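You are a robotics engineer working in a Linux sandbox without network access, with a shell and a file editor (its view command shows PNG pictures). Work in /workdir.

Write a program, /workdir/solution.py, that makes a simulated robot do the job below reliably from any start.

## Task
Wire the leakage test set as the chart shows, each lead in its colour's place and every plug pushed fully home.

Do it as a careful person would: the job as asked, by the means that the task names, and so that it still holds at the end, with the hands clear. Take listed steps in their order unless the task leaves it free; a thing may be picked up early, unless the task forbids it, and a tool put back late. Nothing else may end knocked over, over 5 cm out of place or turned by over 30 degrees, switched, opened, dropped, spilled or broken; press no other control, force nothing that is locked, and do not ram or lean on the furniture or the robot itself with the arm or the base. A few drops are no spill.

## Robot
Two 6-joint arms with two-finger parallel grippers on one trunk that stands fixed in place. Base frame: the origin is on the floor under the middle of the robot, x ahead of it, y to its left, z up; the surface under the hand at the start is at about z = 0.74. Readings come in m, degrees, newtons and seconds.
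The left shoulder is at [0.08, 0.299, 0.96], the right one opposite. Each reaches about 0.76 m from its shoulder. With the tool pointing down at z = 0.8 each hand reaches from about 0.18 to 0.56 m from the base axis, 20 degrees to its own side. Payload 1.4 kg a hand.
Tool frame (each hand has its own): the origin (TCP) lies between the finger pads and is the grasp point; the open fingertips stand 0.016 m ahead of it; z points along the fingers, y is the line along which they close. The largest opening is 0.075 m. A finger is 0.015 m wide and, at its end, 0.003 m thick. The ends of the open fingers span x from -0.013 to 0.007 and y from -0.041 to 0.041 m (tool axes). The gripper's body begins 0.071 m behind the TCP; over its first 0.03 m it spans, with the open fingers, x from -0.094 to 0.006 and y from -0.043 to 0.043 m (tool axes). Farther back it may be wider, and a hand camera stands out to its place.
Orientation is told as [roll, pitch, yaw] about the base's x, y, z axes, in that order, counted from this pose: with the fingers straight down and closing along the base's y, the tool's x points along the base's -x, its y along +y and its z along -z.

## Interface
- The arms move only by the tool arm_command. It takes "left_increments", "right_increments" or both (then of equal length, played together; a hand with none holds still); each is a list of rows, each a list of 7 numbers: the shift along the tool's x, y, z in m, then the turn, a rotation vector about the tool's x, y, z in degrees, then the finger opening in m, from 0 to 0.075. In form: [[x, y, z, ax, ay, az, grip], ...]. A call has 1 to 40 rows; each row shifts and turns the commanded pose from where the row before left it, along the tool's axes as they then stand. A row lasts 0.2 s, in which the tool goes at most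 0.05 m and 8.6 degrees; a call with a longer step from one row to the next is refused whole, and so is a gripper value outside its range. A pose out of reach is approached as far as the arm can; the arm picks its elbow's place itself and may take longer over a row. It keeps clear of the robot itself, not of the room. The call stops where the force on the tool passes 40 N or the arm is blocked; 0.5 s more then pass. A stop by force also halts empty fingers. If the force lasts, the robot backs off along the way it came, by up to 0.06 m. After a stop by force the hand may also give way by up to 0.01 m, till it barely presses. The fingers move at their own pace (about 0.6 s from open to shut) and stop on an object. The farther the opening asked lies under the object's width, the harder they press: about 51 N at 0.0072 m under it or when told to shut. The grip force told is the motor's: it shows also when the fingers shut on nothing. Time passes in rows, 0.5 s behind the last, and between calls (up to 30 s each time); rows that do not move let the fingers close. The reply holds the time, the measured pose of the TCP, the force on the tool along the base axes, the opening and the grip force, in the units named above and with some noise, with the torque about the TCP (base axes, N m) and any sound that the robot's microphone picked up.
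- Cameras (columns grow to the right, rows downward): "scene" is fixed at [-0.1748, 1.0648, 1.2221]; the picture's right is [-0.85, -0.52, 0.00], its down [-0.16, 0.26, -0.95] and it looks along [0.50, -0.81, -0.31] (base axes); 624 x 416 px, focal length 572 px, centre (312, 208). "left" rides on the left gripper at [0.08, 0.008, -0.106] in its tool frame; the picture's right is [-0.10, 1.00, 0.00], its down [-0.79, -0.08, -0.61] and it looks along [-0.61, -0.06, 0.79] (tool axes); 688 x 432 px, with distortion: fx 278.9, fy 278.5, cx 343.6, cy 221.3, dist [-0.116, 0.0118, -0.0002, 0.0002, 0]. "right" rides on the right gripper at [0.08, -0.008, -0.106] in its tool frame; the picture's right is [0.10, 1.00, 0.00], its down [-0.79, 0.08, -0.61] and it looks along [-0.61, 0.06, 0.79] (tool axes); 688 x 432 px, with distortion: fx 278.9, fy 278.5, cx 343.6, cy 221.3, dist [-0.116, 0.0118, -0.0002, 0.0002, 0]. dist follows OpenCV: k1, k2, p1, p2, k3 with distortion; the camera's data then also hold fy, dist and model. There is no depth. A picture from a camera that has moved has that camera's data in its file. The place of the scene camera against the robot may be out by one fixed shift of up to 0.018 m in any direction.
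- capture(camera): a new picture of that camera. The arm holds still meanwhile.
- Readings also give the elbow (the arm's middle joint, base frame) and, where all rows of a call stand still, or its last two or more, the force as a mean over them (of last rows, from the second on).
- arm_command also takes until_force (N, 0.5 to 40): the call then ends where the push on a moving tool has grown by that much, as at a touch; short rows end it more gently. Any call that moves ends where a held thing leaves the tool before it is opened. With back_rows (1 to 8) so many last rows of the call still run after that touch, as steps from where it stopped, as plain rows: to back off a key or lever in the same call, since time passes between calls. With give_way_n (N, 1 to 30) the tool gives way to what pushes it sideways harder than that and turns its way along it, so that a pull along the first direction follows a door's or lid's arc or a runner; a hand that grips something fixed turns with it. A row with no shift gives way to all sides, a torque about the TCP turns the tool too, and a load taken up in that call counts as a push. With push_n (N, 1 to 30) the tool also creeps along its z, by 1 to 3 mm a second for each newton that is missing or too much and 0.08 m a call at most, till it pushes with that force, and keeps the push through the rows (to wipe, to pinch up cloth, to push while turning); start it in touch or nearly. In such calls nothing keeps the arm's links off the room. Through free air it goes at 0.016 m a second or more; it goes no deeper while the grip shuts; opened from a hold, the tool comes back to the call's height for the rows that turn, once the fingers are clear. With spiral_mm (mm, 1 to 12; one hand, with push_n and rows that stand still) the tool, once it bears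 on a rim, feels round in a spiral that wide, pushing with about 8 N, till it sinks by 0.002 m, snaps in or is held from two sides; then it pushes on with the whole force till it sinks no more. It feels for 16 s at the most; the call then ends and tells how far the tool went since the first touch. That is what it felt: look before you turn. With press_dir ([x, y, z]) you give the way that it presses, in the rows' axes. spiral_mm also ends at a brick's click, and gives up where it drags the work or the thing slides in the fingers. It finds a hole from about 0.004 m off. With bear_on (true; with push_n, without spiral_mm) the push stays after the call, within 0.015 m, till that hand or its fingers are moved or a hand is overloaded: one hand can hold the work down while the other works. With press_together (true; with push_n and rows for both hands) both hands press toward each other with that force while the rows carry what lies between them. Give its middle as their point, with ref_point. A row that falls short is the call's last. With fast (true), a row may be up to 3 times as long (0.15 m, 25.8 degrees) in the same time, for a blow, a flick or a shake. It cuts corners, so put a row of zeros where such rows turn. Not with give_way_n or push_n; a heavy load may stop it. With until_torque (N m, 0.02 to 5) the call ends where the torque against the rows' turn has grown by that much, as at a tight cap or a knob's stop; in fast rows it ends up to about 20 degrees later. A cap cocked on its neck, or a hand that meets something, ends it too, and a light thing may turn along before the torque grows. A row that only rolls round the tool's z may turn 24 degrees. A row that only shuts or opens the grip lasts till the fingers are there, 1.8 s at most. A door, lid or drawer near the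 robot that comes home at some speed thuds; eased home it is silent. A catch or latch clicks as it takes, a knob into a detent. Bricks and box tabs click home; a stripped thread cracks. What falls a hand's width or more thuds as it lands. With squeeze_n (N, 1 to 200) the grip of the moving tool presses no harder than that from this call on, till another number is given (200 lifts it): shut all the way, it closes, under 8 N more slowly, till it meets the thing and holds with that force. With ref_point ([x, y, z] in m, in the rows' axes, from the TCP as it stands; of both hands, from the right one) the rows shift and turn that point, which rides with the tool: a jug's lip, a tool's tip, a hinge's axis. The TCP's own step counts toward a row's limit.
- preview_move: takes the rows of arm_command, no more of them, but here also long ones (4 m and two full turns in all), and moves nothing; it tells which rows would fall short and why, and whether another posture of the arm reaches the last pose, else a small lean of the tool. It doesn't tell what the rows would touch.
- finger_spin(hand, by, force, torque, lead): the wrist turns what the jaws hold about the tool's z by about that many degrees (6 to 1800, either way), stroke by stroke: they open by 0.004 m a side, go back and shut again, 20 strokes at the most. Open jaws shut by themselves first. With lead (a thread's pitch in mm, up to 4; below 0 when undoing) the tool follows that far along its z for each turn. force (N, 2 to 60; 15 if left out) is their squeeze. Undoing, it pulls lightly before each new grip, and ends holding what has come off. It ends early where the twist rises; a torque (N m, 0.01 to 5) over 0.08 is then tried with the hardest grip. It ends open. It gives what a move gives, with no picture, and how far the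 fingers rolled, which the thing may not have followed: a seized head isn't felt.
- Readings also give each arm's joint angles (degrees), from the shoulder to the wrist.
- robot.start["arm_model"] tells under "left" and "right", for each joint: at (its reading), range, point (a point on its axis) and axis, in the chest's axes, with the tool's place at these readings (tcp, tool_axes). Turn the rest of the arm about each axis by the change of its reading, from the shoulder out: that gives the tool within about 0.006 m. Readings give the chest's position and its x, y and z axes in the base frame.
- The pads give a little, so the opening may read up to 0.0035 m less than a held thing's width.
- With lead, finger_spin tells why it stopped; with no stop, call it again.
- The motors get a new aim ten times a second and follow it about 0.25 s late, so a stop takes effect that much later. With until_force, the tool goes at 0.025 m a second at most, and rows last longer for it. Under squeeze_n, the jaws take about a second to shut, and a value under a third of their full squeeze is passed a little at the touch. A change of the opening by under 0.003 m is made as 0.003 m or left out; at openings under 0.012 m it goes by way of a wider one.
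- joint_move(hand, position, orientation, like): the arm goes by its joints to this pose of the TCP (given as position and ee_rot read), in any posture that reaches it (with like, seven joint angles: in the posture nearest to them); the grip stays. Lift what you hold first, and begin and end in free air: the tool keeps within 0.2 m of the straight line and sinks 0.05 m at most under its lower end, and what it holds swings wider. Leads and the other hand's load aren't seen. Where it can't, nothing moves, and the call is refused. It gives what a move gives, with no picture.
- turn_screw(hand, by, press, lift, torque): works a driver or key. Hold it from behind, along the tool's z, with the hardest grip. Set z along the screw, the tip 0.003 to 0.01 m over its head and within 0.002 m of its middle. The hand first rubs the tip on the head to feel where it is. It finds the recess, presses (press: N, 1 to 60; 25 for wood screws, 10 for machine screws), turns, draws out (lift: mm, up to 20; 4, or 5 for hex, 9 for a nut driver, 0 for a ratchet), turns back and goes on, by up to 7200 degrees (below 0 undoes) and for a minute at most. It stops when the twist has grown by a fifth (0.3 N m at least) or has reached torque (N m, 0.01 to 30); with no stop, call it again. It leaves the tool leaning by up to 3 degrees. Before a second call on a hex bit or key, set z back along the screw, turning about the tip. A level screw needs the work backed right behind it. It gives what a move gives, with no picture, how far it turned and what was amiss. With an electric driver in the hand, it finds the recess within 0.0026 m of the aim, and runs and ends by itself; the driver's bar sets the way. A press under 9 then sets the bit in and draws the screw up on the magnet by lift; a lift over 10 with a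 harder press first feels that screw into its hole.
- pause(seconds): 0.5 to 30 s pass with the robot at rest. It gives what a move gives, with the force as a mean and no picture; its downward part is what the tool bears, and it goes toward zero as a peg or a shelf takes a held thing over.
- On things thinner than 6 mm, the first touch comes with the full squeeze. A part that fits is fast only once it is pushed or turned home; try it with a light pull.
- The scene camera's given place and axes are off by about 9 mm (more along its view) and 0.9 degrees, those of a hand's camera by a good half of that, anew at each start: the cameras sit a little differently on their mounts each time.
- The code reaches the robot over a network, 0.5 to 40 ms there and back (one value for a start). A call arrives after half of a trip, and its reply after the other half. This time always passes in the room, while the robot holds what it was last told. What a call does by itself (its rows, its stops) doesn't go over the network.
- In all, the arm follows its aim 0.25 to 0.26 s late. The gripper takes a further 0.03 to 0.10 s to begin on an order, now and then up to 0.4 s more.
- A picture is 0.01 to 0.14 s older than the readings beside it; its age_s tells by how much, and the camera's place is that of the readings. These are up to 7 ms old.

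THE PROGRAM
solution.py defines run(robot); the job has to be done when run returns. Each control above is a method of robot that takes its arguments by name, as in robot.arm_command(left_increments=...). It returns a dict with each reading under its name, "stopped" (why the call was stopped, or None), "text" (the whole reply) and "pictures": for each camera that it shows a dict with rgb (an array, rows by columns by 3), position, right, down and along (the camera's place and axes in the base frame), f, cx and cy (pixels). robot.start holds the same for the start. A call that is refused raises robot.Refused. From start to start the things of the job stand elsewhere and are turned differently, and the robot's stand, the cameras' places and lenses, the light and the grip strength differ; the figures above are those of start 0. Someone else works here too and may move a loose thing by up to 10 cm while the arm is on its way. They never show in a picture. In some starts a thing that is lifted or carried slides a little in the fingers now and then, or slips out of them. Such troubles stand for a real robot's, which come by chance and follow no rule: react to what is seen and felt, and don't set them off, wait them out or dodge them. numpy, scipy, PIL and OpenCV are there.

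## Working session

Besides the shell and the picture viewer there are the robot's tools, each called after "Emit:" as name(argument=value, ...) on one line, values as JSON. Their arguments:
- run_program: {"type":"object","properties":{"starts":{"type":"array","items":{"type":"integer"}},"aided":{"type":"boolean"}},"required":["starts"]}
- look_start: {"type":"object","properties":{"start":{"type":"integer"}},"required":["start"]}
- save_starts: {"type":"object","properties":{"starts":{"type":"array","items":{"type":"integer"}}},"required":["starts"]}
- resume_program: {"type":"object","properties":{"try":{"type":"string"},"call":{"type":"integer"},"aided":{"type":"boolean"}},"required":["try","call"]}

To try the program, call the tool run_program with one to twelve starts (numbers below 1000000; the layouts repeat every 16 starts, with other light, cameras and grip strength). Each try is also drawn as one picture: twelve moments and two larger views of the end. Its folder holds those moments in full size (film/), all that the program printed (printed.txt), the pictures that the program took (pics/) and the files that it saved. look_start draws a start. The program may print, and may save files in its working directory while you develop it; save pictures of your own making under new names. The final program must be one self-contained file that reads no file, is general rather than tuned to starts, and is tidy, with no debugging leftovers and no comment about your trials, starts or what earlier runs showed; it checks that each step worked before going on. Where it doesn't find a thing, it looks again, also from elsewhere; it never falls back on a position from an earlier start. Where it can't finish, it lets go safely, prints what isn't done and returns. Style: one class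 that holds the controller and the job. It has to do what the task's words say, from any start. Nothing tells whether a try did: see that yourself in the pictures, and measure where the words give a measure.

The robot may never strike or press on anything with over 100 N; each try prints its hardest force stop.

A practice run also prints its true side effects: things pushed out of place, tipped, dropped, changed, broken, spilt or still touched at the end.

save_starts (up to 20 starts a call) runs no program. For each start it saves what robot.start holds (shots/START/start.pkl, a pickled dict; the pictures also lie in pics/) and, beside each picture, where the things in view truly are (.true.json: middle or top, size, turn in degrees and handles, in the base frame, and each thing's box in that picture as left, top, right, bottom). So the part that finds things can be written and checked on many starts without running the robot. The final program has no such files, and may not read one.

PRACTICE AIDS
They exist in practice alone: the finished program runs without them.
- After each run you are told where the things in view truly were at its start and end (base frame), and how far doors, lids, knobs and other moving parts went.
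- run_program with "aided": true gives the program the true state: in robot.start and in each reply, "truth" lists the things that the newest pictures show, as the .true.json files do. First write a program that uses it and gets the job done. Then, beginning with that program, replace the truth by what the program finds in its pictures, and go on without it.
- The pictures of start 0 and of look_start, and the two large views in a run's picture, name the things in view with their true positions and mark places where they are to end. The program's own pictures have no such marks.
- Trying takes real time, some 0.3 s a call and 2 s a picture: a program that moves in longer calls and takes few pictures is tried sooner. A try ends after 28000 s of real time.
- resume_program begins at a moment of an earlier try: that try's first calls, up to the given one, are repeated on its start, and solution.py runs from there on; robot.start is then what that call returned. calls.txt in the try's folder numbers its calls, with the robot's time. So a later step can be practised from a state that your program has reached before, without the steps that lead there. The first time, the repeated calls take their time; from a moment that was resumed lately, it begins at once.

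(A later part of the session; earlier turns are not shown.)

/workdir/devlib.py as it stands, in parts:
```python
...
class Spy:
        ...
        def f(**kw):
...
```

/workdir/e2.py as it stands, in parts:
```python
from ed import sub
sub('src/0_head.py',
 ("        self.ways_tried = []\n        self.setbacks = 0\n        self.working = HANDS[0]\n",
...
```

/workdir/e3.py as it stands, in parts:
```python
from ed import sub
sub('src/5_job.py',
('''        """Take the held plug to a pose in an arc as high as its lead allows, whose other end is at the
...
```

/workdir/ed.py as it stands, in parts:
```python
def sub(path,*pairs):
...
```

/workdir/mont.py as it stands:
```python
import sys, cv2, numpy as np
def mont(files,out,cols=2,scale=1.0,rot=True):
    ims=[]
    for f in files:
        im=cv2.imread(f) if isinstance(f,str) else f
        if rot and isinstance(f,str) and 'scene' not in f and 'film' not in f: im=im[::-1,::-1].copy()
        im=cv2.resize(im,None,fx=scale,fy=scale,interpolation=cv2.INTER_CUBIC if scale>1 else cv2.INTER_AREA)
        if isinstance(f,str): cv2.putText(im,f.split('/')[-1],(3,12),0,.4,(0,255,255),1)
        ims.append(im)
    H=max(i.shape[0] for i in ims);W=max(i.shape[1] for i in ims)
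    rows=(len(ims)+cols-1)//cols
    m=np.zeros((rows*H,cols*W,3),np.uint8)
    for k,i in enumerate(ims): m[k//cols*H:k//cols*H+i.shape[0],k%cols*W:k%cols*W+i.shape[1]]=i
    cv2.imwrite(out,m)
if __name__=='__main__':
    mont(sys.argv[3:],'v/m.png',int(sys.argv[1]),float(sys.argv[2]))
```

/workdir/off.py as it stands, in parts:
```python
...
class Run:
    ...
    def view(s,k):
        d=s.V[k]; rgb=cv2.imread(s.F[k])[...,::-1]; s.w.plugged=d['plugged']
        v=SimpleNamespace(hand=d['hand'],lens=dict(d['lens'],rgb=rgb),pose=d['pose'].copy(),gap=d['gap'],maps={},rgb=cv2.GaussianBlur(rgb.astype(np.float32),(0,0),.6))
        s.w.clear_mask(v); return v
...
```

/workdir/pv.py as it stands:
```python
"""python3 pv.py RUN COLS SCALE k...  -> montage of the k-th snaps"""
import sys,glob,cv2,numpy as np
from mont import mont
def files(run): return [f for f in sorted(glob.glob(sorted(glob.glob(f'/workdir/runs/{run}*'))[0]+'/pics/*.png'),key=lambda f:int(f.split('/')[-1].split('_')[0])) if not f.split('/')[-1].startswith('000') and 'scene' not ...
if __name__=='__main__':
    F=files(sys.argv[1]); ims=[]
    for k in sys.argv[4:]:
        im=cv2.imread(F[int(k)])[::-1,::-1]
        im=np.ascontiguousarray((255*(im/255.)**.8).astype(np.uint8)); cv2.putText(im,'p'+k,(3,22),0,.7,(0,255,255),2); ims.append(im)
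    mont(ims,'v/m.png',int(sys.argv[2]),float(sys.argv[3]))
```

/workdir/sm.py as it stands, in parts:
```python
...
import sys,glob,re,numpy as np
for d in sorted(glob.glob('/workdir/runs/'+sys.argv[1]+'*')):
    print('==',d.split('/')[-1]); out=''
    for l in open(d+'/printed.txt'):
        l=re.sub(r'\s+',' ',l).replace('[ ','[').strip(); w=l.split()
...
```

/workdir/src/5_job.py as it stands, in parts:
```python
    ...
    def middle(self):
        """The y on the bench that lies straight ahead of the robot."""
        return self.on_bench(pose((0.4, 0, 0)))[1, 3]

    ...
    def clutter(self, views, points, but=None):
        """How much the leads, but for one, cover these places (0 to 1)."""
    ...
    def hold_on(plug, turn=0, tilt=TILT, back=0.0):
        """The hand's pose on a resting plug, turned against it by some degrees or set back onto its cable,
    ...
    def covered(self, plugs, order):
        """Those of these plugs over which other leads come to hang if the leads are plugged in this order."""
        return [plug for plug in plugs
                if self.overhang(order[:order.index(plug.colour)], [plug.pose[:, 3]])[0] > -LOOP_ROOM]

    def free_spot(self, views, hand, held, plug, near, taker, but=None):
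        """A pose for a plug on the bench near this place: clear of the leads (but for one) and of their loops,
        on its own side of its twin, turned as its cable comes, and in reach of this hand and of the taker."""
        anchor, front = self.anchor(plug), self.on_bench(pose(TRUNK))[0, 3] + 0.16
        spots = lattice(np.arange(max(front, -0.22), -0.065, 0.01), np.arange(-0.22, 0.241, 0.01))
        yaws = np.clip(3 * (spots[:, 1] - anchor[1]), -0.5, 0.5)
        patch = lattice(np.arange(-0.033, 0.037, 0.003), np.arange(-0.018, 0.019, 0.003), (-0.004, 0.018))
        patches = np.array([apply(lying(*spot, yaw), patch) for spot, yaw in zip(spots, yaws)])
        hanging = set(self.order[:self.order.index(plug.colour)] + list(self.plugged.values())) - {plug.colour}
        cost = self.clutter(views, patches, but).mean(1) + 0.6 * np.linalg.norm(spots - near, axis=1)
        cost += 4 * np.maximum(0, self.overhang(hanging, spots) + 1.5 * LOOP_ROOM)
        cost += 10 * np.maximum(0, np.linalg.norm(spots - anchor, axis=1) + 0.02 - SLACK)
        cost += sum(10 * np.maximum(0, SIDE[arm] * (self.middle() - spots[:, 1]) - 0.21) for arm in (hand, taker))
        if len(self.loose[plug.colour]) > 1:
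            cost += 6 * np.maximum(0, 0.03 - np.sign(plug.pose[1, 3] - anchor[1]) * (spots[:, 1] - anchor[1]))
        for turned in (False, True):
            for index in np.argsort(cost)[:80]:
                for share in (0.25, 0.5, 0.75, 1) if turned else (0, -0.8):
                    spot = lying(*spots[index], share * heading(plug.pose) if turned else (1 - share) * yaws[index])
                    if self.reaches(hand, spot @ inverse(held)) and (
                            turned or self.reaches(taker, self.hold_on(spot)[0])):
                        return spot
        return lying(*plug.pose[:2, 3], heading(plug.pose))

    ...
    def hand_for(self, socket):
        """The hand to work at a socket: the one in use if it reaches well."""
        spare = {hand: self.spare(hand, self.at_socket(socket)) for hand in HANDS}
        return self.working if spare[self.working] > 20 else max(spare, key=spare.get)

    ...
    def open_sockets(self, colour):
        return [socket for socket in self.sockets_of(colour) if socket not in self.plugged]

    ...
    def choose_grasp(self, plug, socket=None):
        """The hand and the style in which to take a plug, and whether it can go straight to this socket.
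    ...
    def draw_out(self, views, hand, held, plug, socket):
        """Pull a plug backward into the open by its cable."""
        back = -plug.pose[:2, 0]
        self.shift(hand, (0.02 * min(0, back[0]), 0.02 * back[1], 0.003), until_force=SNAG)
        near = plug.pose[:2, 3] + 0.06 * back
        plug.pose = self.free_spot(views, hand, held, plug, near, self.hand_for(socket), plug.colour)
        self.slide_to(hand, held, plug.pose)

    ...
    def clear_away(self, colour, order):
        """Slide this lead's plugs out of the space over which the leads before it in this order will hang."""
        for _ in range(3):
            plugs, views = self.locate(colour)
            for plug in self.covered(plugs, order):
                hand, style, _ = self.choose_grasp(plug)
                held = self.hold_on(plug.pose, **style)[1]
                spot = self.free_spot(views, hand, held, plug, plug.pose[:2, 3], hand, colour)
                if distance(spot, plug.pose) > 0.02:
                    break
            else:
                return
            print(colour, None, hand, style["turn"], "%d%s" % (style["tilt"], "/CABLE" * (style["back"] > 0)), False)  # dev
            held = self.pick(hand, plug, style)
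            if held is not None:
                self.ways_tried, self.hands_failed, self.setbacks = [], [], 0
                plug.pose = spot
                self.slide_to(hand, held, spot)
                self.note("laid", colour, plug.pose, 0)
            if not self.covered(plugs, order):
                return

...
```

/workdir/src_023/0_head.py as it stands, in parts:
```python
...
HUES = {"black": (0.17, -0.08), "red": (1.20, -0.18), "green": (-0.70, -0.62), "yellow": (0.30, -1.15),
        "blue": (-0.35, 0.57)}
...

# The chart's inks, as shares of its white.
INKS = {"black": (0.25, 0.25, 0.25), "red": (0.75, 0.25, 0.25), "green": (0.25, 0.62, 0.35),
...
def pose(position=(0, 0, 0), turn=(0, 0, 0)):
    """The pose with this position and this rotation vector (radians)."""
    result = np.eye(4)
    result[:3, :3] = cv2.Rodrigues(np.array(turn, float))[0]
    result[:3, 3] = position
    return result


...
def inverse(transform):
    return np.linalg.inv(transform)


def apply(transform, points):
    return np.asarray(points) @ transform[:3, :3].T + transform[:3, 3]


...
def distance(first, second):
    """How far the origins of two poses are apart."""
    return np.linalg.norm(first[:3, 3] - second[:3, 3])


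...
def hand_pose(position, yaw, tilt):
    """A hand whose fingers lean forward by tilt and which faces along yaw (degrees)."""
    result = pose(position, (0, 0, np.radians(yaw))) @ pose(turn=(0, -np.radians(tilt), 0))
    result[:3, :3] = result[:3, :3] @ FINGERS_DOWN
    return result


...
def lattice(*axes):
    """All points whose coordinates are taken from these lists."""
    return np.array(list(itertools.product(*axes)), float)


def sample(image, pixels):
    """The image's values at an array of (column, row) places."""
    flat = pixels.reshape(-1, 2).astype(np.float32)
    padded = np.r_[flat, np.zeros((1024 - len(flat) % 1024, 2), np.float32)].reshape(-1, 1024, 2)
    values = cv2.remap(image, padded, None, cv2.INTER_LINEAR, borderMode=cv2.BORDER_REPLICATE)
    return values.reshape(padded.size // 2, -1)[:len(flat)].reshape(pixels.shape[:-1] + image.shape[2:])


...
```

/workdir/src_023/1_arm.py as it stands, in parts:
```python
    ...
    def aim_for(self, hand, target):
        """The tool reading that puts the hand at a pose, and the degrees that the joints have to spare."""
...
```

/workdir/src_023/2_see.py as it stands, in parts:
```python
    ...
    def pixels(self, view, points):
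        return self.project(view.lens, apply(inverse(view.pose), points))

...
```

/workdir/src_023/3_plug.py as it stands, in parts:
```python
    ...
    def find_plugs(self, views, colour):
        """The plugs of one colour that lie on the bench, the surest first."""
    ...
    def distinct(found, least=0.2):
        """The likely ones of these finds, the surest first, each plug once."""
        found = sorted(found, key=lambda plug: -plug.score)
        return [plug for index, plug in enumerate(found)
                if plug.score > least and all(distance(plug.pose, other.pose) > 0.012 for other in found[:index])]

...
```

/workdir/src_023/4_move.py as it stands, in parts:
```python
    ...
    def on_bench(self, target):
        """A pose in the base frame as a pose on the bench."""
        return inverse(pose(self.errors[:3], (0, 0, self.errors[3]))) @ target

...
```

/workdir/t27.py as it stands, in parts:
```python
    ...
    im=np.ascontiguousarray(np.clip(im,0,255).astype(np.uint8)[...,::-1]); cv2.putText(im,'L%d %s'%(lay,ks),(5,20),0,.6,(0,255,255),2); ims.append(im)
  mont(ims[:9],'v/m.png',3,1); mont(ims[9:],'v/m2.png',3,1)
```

```bash
cd /workdir; python3 sm.py 024; cat > last.py <<'EOF'
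"""python3 last.py PREFIX -> the last-but-one snap of each run"""
import sys,glob,cv2,numpy as np
from mont import mont
from pv import files
ims=[]
for d in sorted(glob.glob('/workdir/runs/'+sys.argv[1]+'*')):
    n=d.split('/')[-1]; F=[f for f in sorted(glob.glob(d+'/pics/*.png'),key=lambda f:int(f.split('/')[-1].split('_')[0])) if 'scene' not in f]
    im=cv2.imread(F[-int(sys.argv[2]) if len(sys.argv)>2 else -2])[::-1,::-1]
    im=np.ascontiguousarray((255*(im/255.)**.8).astype(np.uint8)); cv2.putText(im,n,(3,22),0,.7,(0,255,255),2); ims.append(im)
mont(ims,'v/m.png',3,.9)
EOF
python3 last.py 024
```

```text
== 024_start103
['black', 'red', 'green', 'yellow', 'blue']
blue None l t0/14 VIA n60 p27 h27 q1.00 laid[-115.7 190. 7. ]
black 4 l t0/28 n83 p34 h-36 q0.85 |1 1 -1 F18/8 d19.3
black 0 l t0/28 n127 p44 h-11 q0.82 |2 0 -1 F18/9 d19.0
real 472
== 024_start13
['black', 'red', 'green', 'yellow', 'blue']
black 4 l t0/28 n70 p31 h28 q0.86 |0 1 -0 F18/10 d18.6
black 0 l t0/28 n115 p41 h26 q0.82 |0 1 -0 F18/10 d18.6
real 434
== 024_start15
['black', 'red', 'green', 'yellow', 'blue']
blue None l t0/28 VIA n62 p27 h18 q0.94 laid[-190. 180. 7.]
green None l t0/28 VIA n83 p32 h2 q1.00 laid[-70. 240. 7.]
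green None l t0/28 VIA n104 p37 h2 q1.00 laid[-130. 30. 7.]
black 4 l t0/28 VIA n132 p46 h52 q0.82 laid[-90. 60. 7.]
black 0 l t0/28 n155 p52 h-35 q0.83 |1 0 -0 F18/10 d18.4 FALSE:black p63 q0.54
black 4 r t0/28 n202 p65 h95 q0.00 ERR[-126.6, -239.5, 208.0] tilt3
black 4 l t0/14 VIA n251 p87 h-125 q0.00 ERR[-134.1, -148.2, 208.2] tilt3
black 4 l t0/28 VIA n299 p109 h-90 q0.00 ERR[-308.9, -177.3, -33.2]
black 4 l t0/28 VIA n347 p131 h-91 q0.00 ERR[-122.4, -191.9, 208.0] tilt3
black 4 l t30/28/CABLE VIA n395 p153 h-85 q0.00 ERR[15.7, -17.4, -33.0]
real 1057
== 024_start2
['black', 'red', 'green', 'yellow', 'blue']
blue None l t0/28 VIA n62 p28 h31 q1.00 laid[-169.7 30. 7. ]
black 0 l t0/28 n85 p35 h-67 q0.66 tilt94 |0 1 1 F16/7 d17.6
black 4 l t0/28 n131 p45 h-48 q0.58 |5 1 -4 F12/5 d7.2 NOSNAP SL3.0/-0.78 SL3.0/-0.60 SL3.0/-0.42 |-0 1 -0 F16/7 d18.7
real 573
== 024_start4
['black', 'red', 'green', 'yellow', 'blue']
blue None l t0/28 VIA n66 p29 h31 q1.00 laid[-116.2 210. 7. ]
green None l t0/28 VIA n84 p34 h-23 q1.00 laid[-136.2 20. 7. ]
black 0 l t0/28 n105 p39 h19 q0.91 |2 1 -0 F18/10 d19.6
black 4 l t0/28 n142 p48 h16 q0.86 |1 0 -1 F18/10 d19.6
real 501
== 024_start6
['black', 'red', 'green', 'yellow', 'blue']
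blue None l t0/28 VIA n62 p27 h19 q1.00 laid[-119.5 210. 7. ]
green None l t0/28 VIA n82 p32 h18 q1.00 laid[-159.5 30. 7. ]
black 4 l t0/28 n101 p37 h4 q0.78 SL0.2/0.19 |0 0 -0 F12/5 d2.2 NOSNAP |-0 1 0 F18/8 d18.6
black 0 l t0/28 n158 p50 h14 q0.75 SL0.2/0.18 |0 1 -0 F18/10 d17.8
real 511
== 024_start7
['black', 'red', 'green', 'yellow', 'blue']
blue None l t0/14 VIA n60 p27 h27 q1.00 laid[-116.3 190. 7. ]
black 4 l t0/28 n83 p34 h-35 q0.80 SL0.7/0.25 SL-1.3/0.33 SL-1.0/0.19 |-0 1 -1 F12/5 d0.9 NOSNAP SL-1.3/0.25 SL-1.5/0.28 SL-1.5/0.20 |0 1 -2 F12/5 d1.5 NOSNAP SL0.7/0.34 SL-1.5/0.26 SL-1.5/0.24 |0 1 -2 F12/5 d1.2 NOSNAP SL-1.3/0.27 SL-1.5/0.22 SL-1.5/0.22 SL-1.3/0.24 |0 1 -2 F19/15 d18.8
black 0 l t0/28 n176 p53 h-14 q0.87 |1 1 -1 F12/5 d1.1 NOSNAP |1 1 -1 F12/5 d1.4 NOSNAP |0 0 -2 F12/5 d1.1 NOSNAP |0 1 -1 F18/11 d17.8
real 712
```

View /workdir/v/m.png

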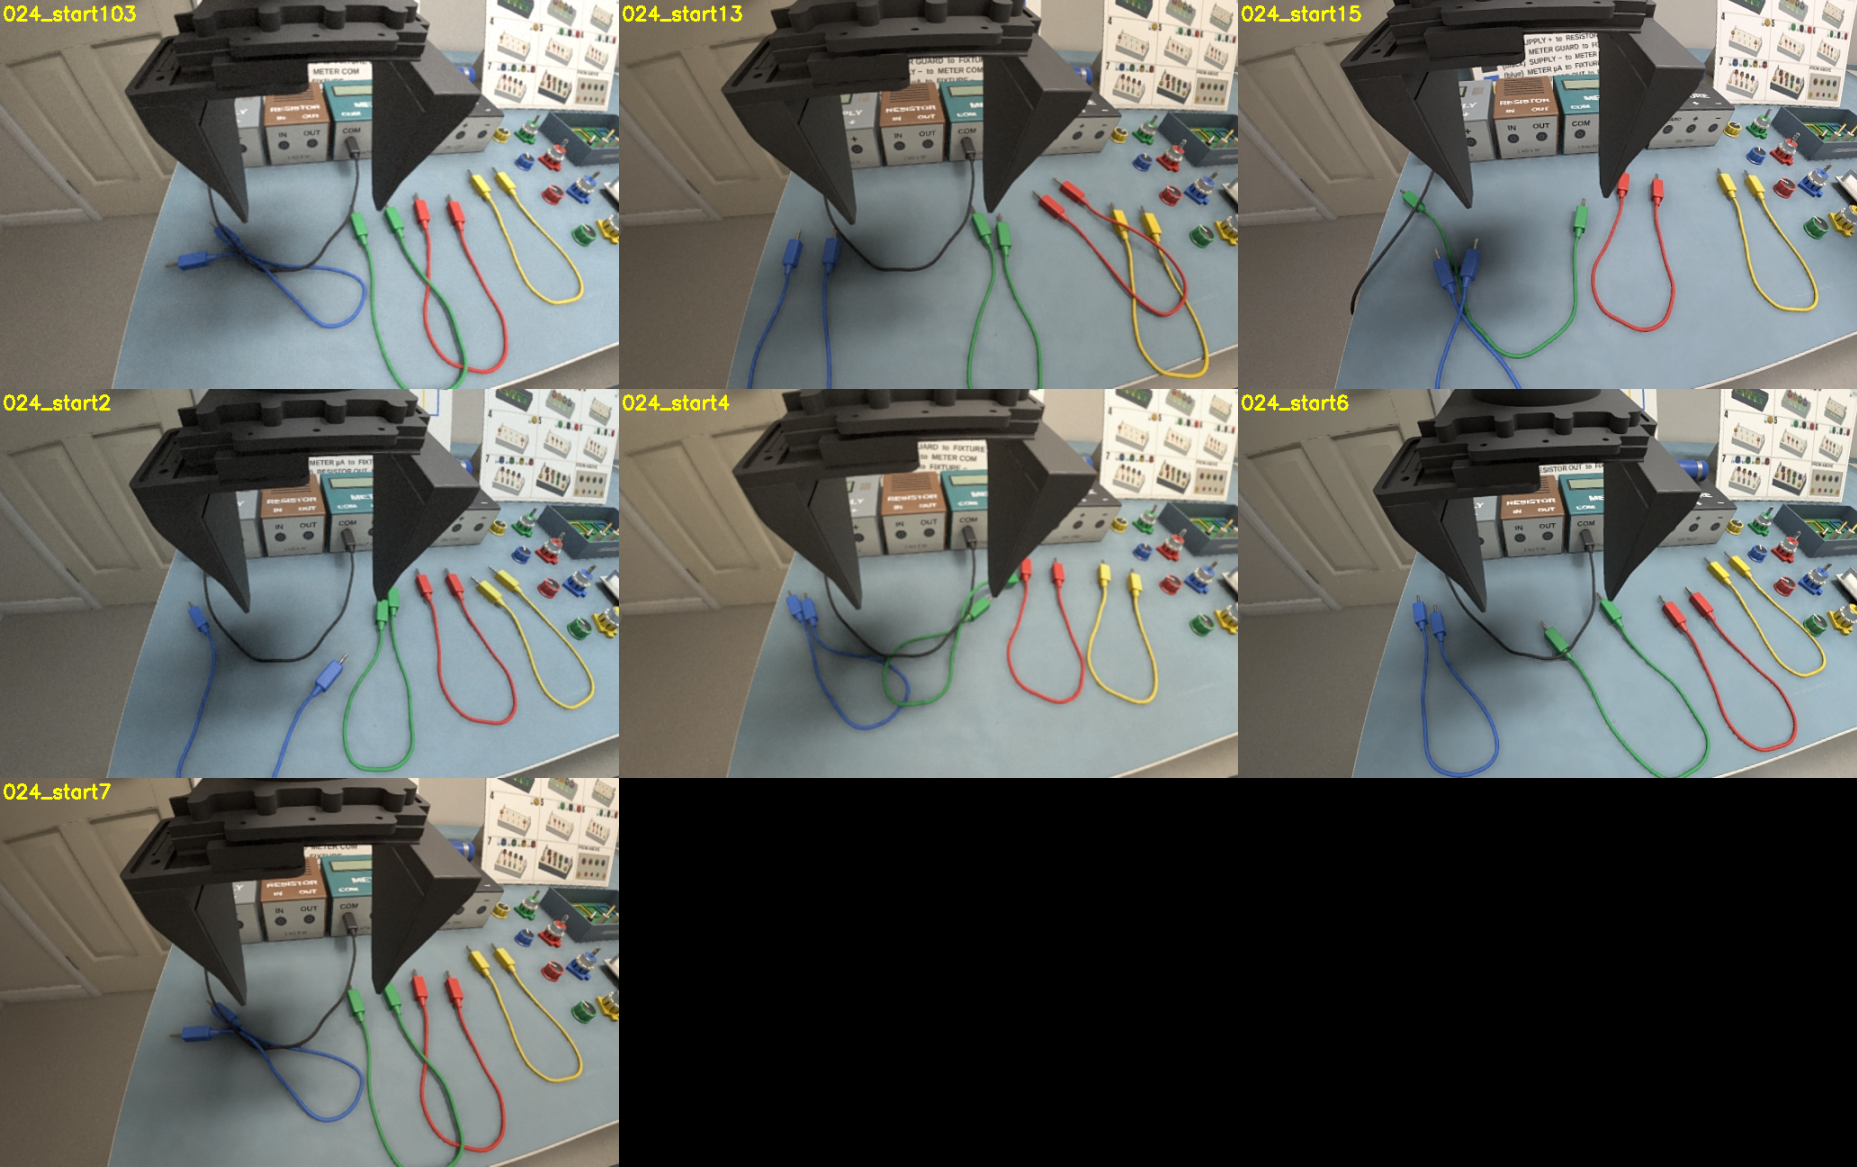

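```bash
cd /workdir; python3 pv.py 024_start15 3 0.9 22 24 29 34 39 41 43 46 48 49 52 58
```

```text
(no output)
```

View /workdir/v/m.png

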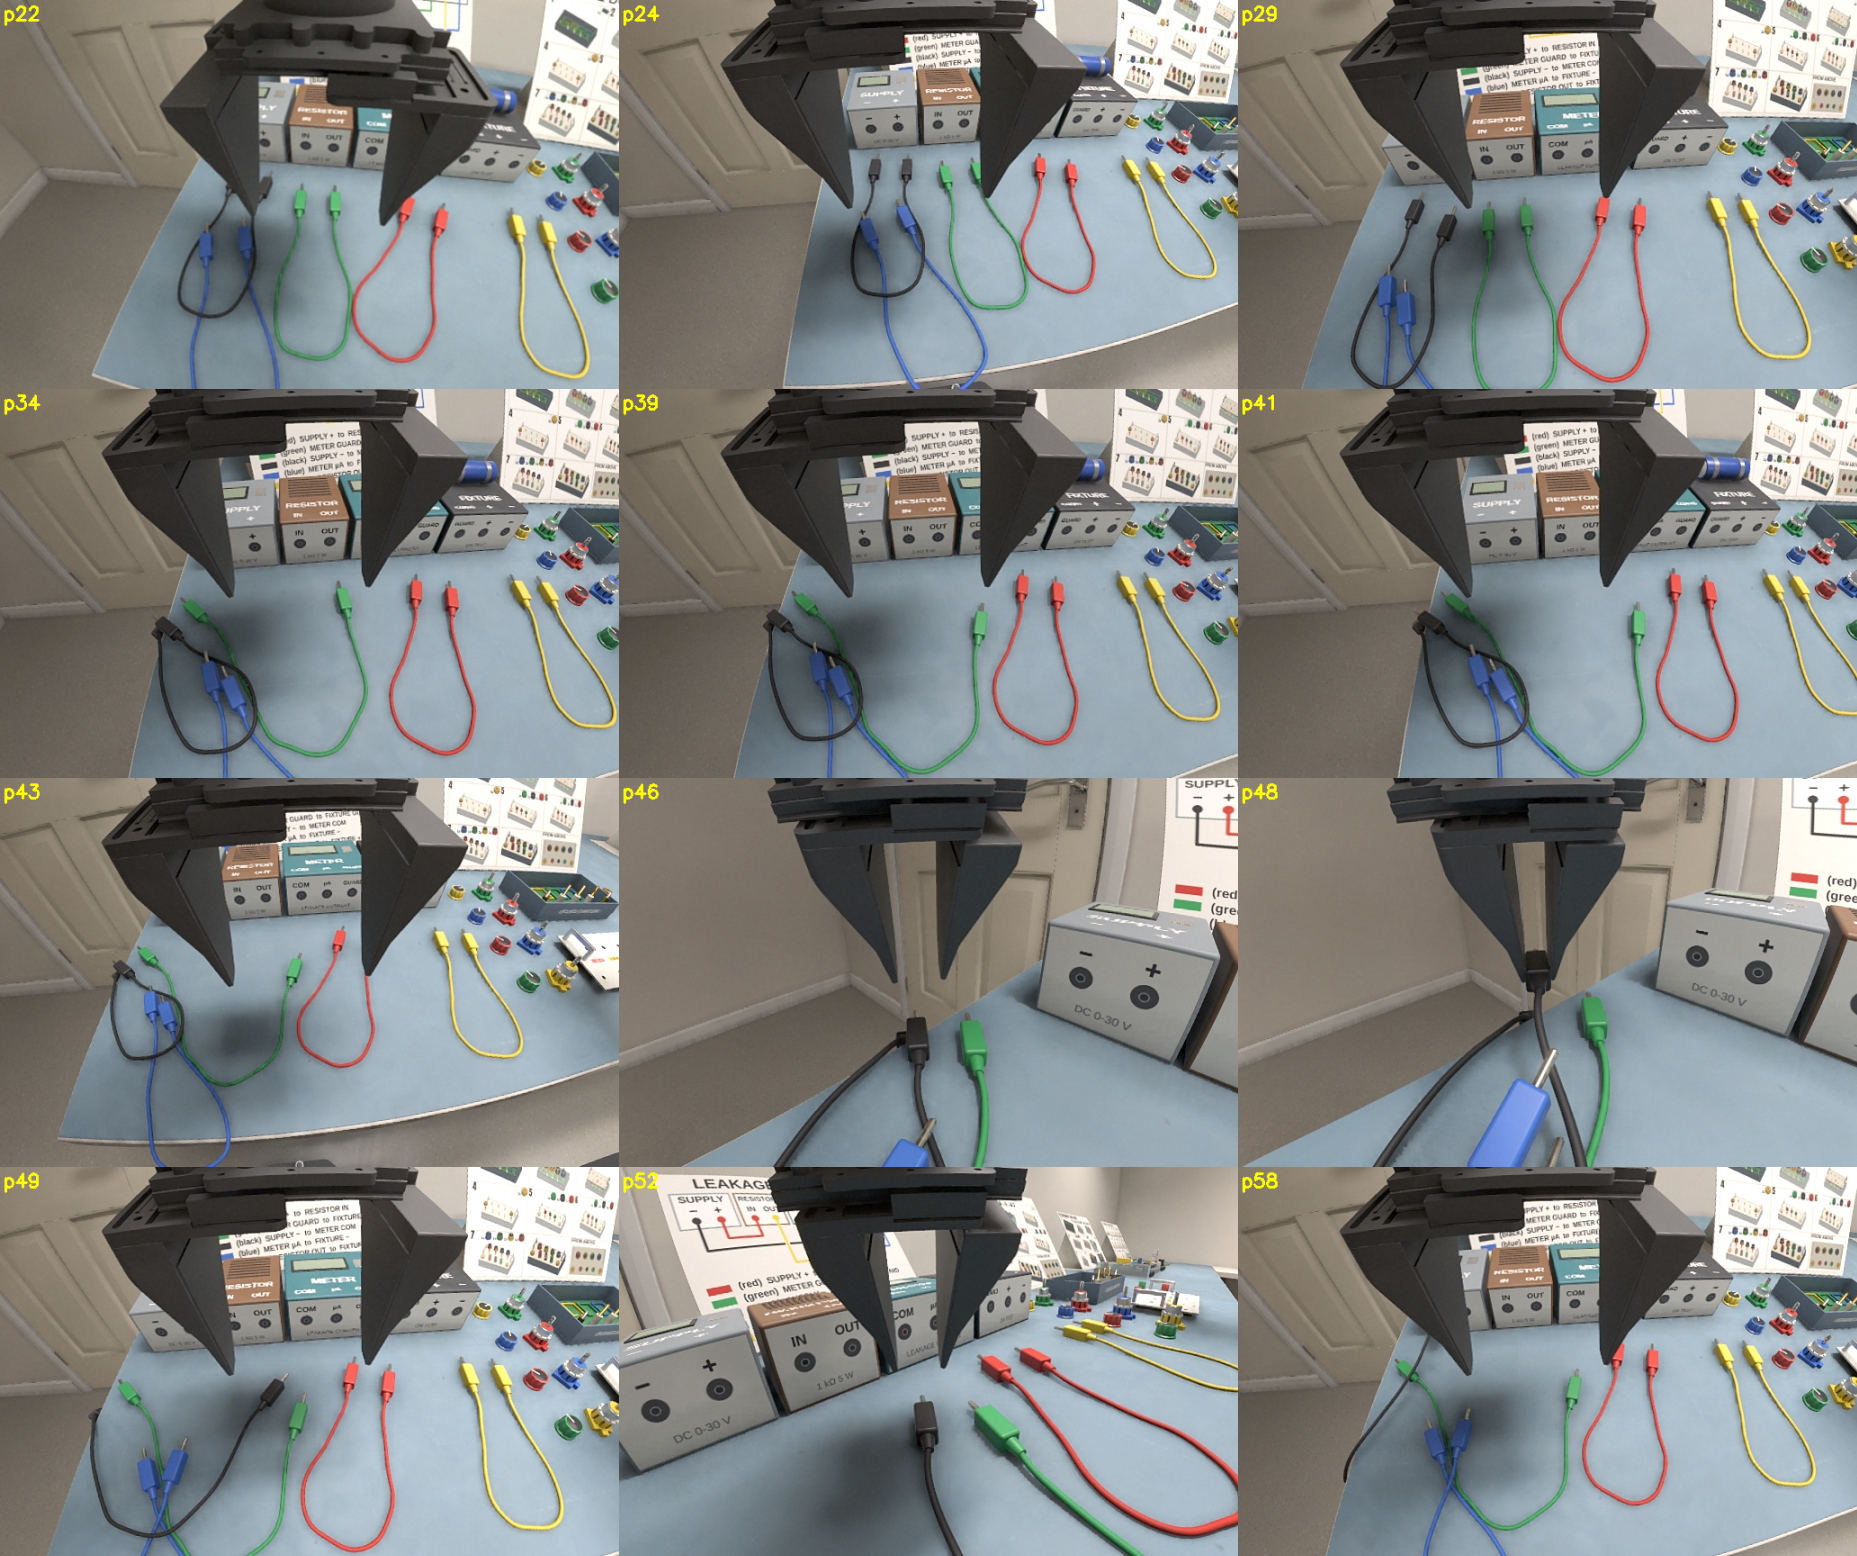

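```bash
cd /workdir; cat > e4.py <<'EOF'
from ed import sub
sub('src/5_job.py',
(('''    def free_spot(self''','''        anchor, front ='''),'''    def free_spot(self, views, hand, held, plug, near, taker, sliding=False):
        """A pose for a plug on the bench near this place: clear of the leads and of their loops, on its own side
        of its twin, turned as its cable comes, and in reach of this hand and of the taker.  A plug that is to
        slide there needs a clear way as well."""
'''),
('''        cost = self.clutter(views, patches, but).mean(1) + 0.6 * np.linalg.norm(spots - near, axis=1)
''','''        but = plug.colour if sliding else None
        cost = self.clutter(views, patches, but).mean(1) + 0.6 * np.linalg.norm(spots - near, axis=1)
        if sliding:
            slides = np.c_[spots - plug.pose[:2, 3], np.zeros(len(spots))]
            fingers = apply(plug.pose @ inverse(held), lattice((-0.01, 0), (-0.008, 0.008), [-0.005]))
            ways = fingers + np.linspace(0, slides, 40, axis=1)[:, :, None]
            cost += SWEEP * self.clutter(views, ways, but).mean((1, 2)) * np.linalg.norm(slides, axis=1)
'''),
('''self.free_spot(views, hand, held, plug, near, self.hand_for(socket), plug.colour)''','''self.free_spot(views, hand, held, plug, near, self.hand_for(socket), sliding=True)'''),
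(('''            for plug in self.covered(plugs, order):
''','''            print(colour, None, hand'''),'''            slides = []
            for plug in self.covered(plugs, order):
                hand, style, _ = self.choose_grasp(plug)
                held = self.hold_on(plug.pose, **style)[1]
                spot = self.free_spot(views, hand, held, plug, plug.pose[:2, 3], hand, sliding=True)
                if distance(spot, plug.pose) > 0.02:
                    slides.append((plug, spot, hand, style))
            if not slides:
                return
            plug, spot, hand, style = min(slides, key=lambda slide: distance(slide[0].pose, slide[1]))
'''),
)
sub('src/0_head.py',('''# The chart's inks''','''SWEEP = 40
# The chart's inks'''))
EOF
python3 e4.py; cat > t31.py <<'EOF'
from off import *
import off,os,re
def case(run,n,colour):
    r=Run(run); st=sorted([int(f.split('state')[-1][:-4]) for f in glob.glob(r.dir+'/state*.pkl')]); s=max(x for x in st if x<n)
    r.w.__dict__.update(pickle.load(open(r.dir+'/state%d.pkl'%s,'rb'))); w=r.w
    ks=[k for k,V in enumerate(r.V) if s<V['n']<n and V['gap']>.07][:2]
    views=[r.view(k) for k in ks]; plugs=w.distinct(w.find_plugs(views,colour),.42)[:2]; w.loose[colour]=plugs
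    first=[c for c in w.order if w.open_sockets(c)][0]; order=w.order[w.order.index(first):]
    g=np.stack(np.meshgrid(np.arange(.0,-.32,-.001),np.arange(.3,-.3,-.001),[.005]),-1)[:,:,0].transpose(1,0,2)
    v=views[0]; im=np.ascontiguousarray((255*(sample(v.rgb,w.pixels(v,g))/255.)**.8).astype(np.uint8)[...,::-1])
    P=lambda p:(int(300-p[1]*1000),int(-p[0]*1000))
    for sw,col in ((0,(255,255,255)),(20,(0,255,255)),(50,(255,0,255))):
        off.SWEEP=sw; sl=[]
        for p in w.covered(plugs,order):
            hand,style,_=w.choose_grasp(p); held=w.hold_on(p.pose,**style)[1]
            spot=w.free_spot(views,hand,held,p,p.pose[:2,3],hand,True)
            if distance(spot,p.pose)>.02: sl.append((distance(spot,p.pose),p,spot))
        if sl:
            _,p,spot=min(sl,key=lambda x:x[0]); o=sw//20*2
            a,b=P(p.pose[:,3]),P(spot[:,3]); cv2.arrowedLine(im,(a[0],a[1]+o),(b[0],b[1]+o),col,1,tipLength=.1)
    cv2.putText(im,run+' '+colour+' for '+first,(5,310),0,.5,(0,255,255),1); return im
ims=[]
for d in sorted(sum([glob.glob('runs/%s*'%p) for p in sys.argv[1:]],[])):
    L=open(d+'/printed.txt').read().split('\n')
    for i,l in enumerate(L):
        if ' None ' in l and l.split()[0] in HUES:
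            n=int(re.search(r' n(\d+)',[x for x in L[i:] if 'hover' in x or 'flat' in x][0]).group(1))
            try: ims.append(case(d[5:],n,l.split()[0]))
            except Exception as e: print(d,n,repr(e))
print(len(ims)); mont(ims[:15],'v/m.png',3,1); 
if len(ims)>15: mont(ims[15:30],'v/m2.png',3,1)
EOF
OMP_NUM_THREADS=1 python3 t31.py 024 020 021
```

```text
runs/020_start11 62 AttributeError("'LeakageSetWiring' object has no attribute 'setbacks'")
runs/020_start11 79 AttributeError("'LeakageSetWiring' object has no attribute 'setbacks'")
runs/020_start12 56 AttributeError("'LeakageSetWiring' object has no attribute 'setbacks'")
runs/020_start14 62 AttributeError("'LeakageSetWiring' object has no attribute 'setbacks'")
runs/020_start14 81 AttributeError("'LeakageSetWiring' object has no attribute 'setbacks'")
runs/020_start19 58 AttributeError("'LeakageSetWiring' object has no attribute 'setbacks'")
runs/020_start19 78 AttributeError("'LeakageSetWiring' object has no attribute 'setbacks'")
runs/020_start26 62 AttributeError("'LeakageSetWiring' object has no attribute 'setbacks'")
runs/020_start26 80 AttributeError("'LeakageSetWiring' object has no attribute 'setbacks'")
runs/020_start26 98 AttributeError("'LeakageSetWiring' object has no attribute 'setbacks'")
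runs/020_start32 54 AttributeError("'LeakageSetWiring' object has no attribute 'setbacks'")
runs/021_start22 62 AttributeError("'LeakageSetWiring' object has no attribute 'hands_failed'")
runs/021_start22 82 AttributeError("'LeakageSetWiring' object has no attribute 'hands_failed'")
runs/021_start28 60 AttributeError("'LeakageSetWiring' object has no attribute 'hands_failed'")
runs/021_start29 147 AttributeError("'LeakageSetWiring' object has no attribute 'hands_failed'")
runs/021_start30 62 AttributeError("'LeakageSetWiring' object has no attribute 'hands_failed'")
runs/021_start30 81 AttributeError("'LeakageSetWiring' object has no attribute 'hands_failed'")
runs/021_start30 269 AttributeError("'LeakageSetWiring' object has no attribute 'hands_failed'")
runs/021_start30 297 AttributeError("'LeakageSetWiring' object has no attribute 'hands_failed'")
runs/021_start35 66 AttributeError("'LeakageSetWiring' object has no attribute 'hands_failed'")
runs/021_start35 85 AttributeError("'LeakageSetWiring' object has no attribute 'hands_failed'")
runs/021_start35 189 AttributeError("'LeakageSetWiring' object has no attribute 'hands_failed'")
runs/021_start46 62 AttributeError("'LeakageSetWiring' object has no attribute 'hands_failed'")
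runs/021_start46 82 AttributeError("'LeakageSetWiring' object has no attribute 'hands_failed'")
runs/021_start46 254 AttributeError("'LeakageSetWiring' object has no attribute 'hands_failed'")
runs/021_start46 275 AttributeError("'LeakageSetWiring' object has no attribute 'hands_failed'")
runs/021_start46 298 AttributeError("'LeakageSetWiring' object has no attribute 'hands_failed'")
10
```

View /workdir/v/m.png

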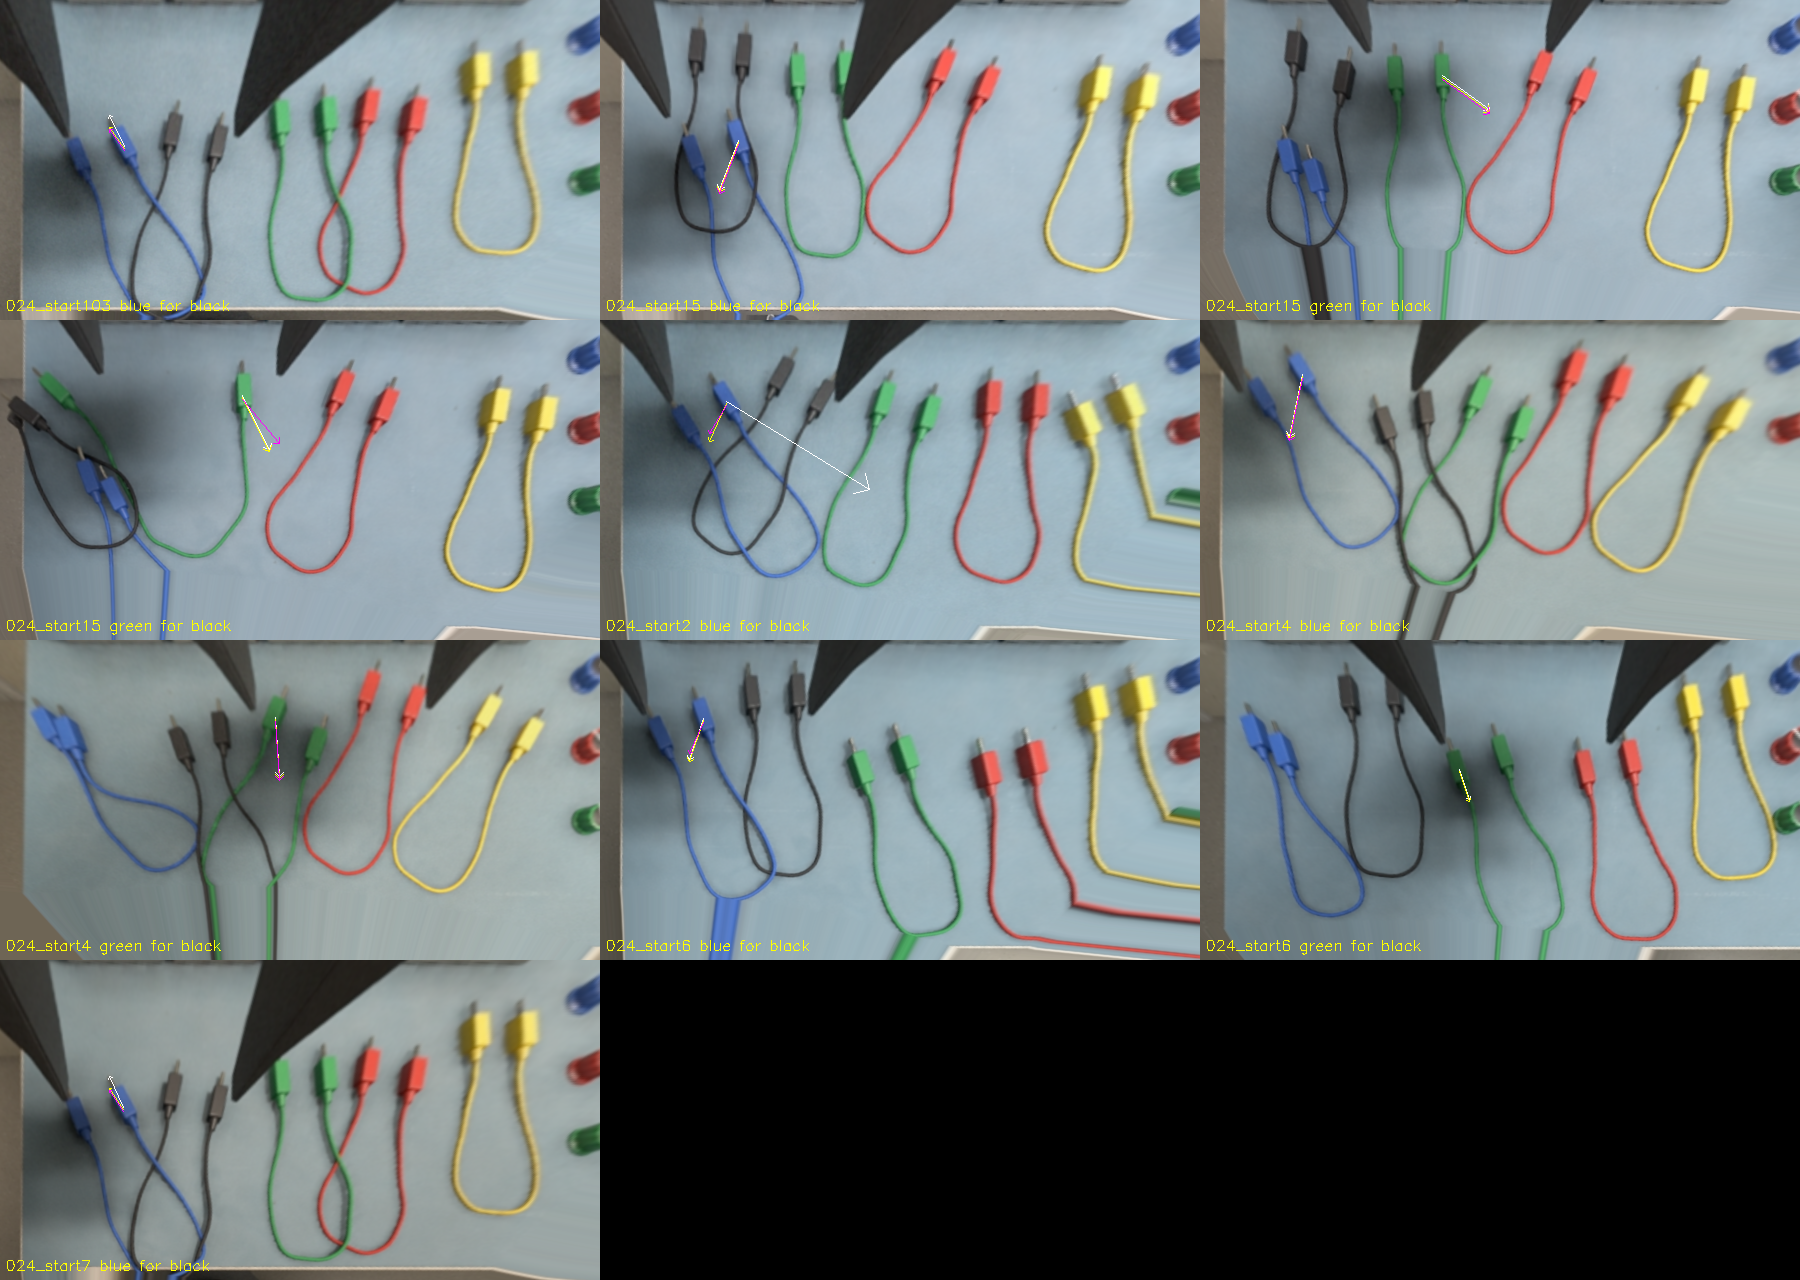

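```bash
cd /workdir; cat > t32.py <<'EOF'
from off import *
for run in ('024_start103','024_start15','024_start4'):
    r=Run(run); w=r.w; print(run,w.errors[:3],w.middle(),w.on_bench(pose(TRUNK))[0,3])
    for hand,y in (('left',.2),('left',0),('right',-.2),('right',-.03)):
        for tilt in (28,45,60):
            print(hand,y,tilt,[int(w.aim_for(hand,hand_pose((x,y,z),0,tilt))[1]) for x,z in ((-.06,.2),(-.06,.3),(-.06,.4),(-.06,.48),(-.12,.3),(-.12,.4),(-.12,.48),(-.2,.2),(-.2,.3),(-.2,.4))])
EOF
OMP_NUM_THREADS=1 python3 t32.py; python3 - <<'EOF'
import pickle
s=pickle.load(open('/workdir/runs/024_start15/end.pkl','rb')); print(s['arm']['left']['range'])
EOF
```

```text
024_start103 [0.484  0.1329 0.7395] -0.13178778199192487 -0.3257078003131133
left 0.2 28 [50, 27, -2, -90, 27, 2, -90, 41, 22, 0]
left 0.2 45 [45, 51, 28, -2, 47, 25, 3, 27, 36, 18]
left 0.2 60 [28, 49, 51, 32, 42, 45, 28, 14, 31, 34]
left 0 28 [45, 22, -90, -90, 23, -7, -90, 42, 19, -6]
left 0 45 [58, 46, 21, -90, 43, 19, -90, 41, 32, 10]
left 0 60 [41, 55, 47, 25, 48, 41, 20, 29, 36, 24]
right -0.2 28 [38, 13, -90, -90, 16, -90, -90, 37, 14, -14]
right -0.2 45 [59, 40, 11, -90, 37, 11, -90, 48, 28, 4]
right -0.2 60 [49, 49, 40, 12, 43, 35, 11, 33, 33, 20]
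right -0.03 28 [-90, -90, -90, -90, -90, -90, -90, 20, -90, -90]
right -0.03 45 [36, -90, -90, -90, 10, -90, -90, 34, 8, -90]
right -0.03 60 [38, 34, -90, -90, 33, -90, -90, 28, 24, -90]
024_start15 [ 0.5445 -0.061   0.7386] 0.06407061327425684 -0.3830448175809321
left 0.2 28 [41, 15, -90, -90, 20, -90, -90, 44, 21, -6]
left 0.2 45 [68, 45, 17, -90, 45, 20, -90, 46, 39, 15]
left 0.2 60 [51, 61, 47, 18, 56, 45, 23, 32, 46, 35]
left 0 28 [-90, -90, -90, -90, -90, -90, -90, 25, -90, -90]
left 0 45 [34, -90, -90, -90, 16, -90, -90, 42, 18, -90]
left 0 60 [44, 36, -90, -90, 40, -90, -90, 34, 34, 8]
right -0.2 28 [43, 18, -90, -90, 22, -9, -90, 45, 22, -2]
right -0.2 45 [61, 47, 22, -90, 47, 23, -90, 35, 41, 20]
right -0.2 60 [43, 61, 49, 28, 51, 47, 28, 19, 42, 39]
right -0.03 28 [34, 4, -90, -90, 14, -90, -90, 39, 16, -16]
right -0.03 45 [62, 39, -6, -90, 40, 13, -90, 52, 35, 11]
right -0.03 60 [55, 55, 42, -90, 50, 40, 16, 38, 42, 32]
024_start4 [0.4861 0.0318 0.7403] -0.031670904772539706 -0.3261801518820093
left 0.2 28 [48, 25, -8, -90, 25, 0, -90, 42, 20, -2]
left 0.2 45 [49, 49, 25, -90, 45, 23, -1, 30, 35, 15]
left 0.2 60 [32, 52, 49, 29, 45, 43, 26, 17, 39, 31]
left 0 28 [35, 8, -90, -90, 13, -90, -90, 36, 13, -90]
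left 0 45 [56, 36, -90, -90, 34, 6, -90, 47, 26, 0]
left 0 60 [45, 45, 37, -90, 40, 31, 1, 32, 32, 16]
right -0.2 28 [45, 22, -90, -90, 23, -4, -90, 41, 19, -5]
right -0.2 45 [54, 46, 22, -90, 43, 20, -9, 36, 33, 11]
right -0.2 60 [38, 57, 47, 26, 50, 41, 22, 23, 42, 27]
right -0.03 28 [31, -90, -90, -90, 8, -90, -90, 33, 9, -90]
right -0.03 45 [55, 32, -90, -90, 30, -3, -90, 46, 23, -5]
right -0.03 60 [43, 43, 32, -90, 38, 27, -90, 31, 31, 12]
[[-148.0, 173.0], [-88.0, 118.0], [0.0, 0.0], [2.0, 175.0], [-88.0, 88.0], [2.0, 178.0], [-118.0, 118.0]]
```

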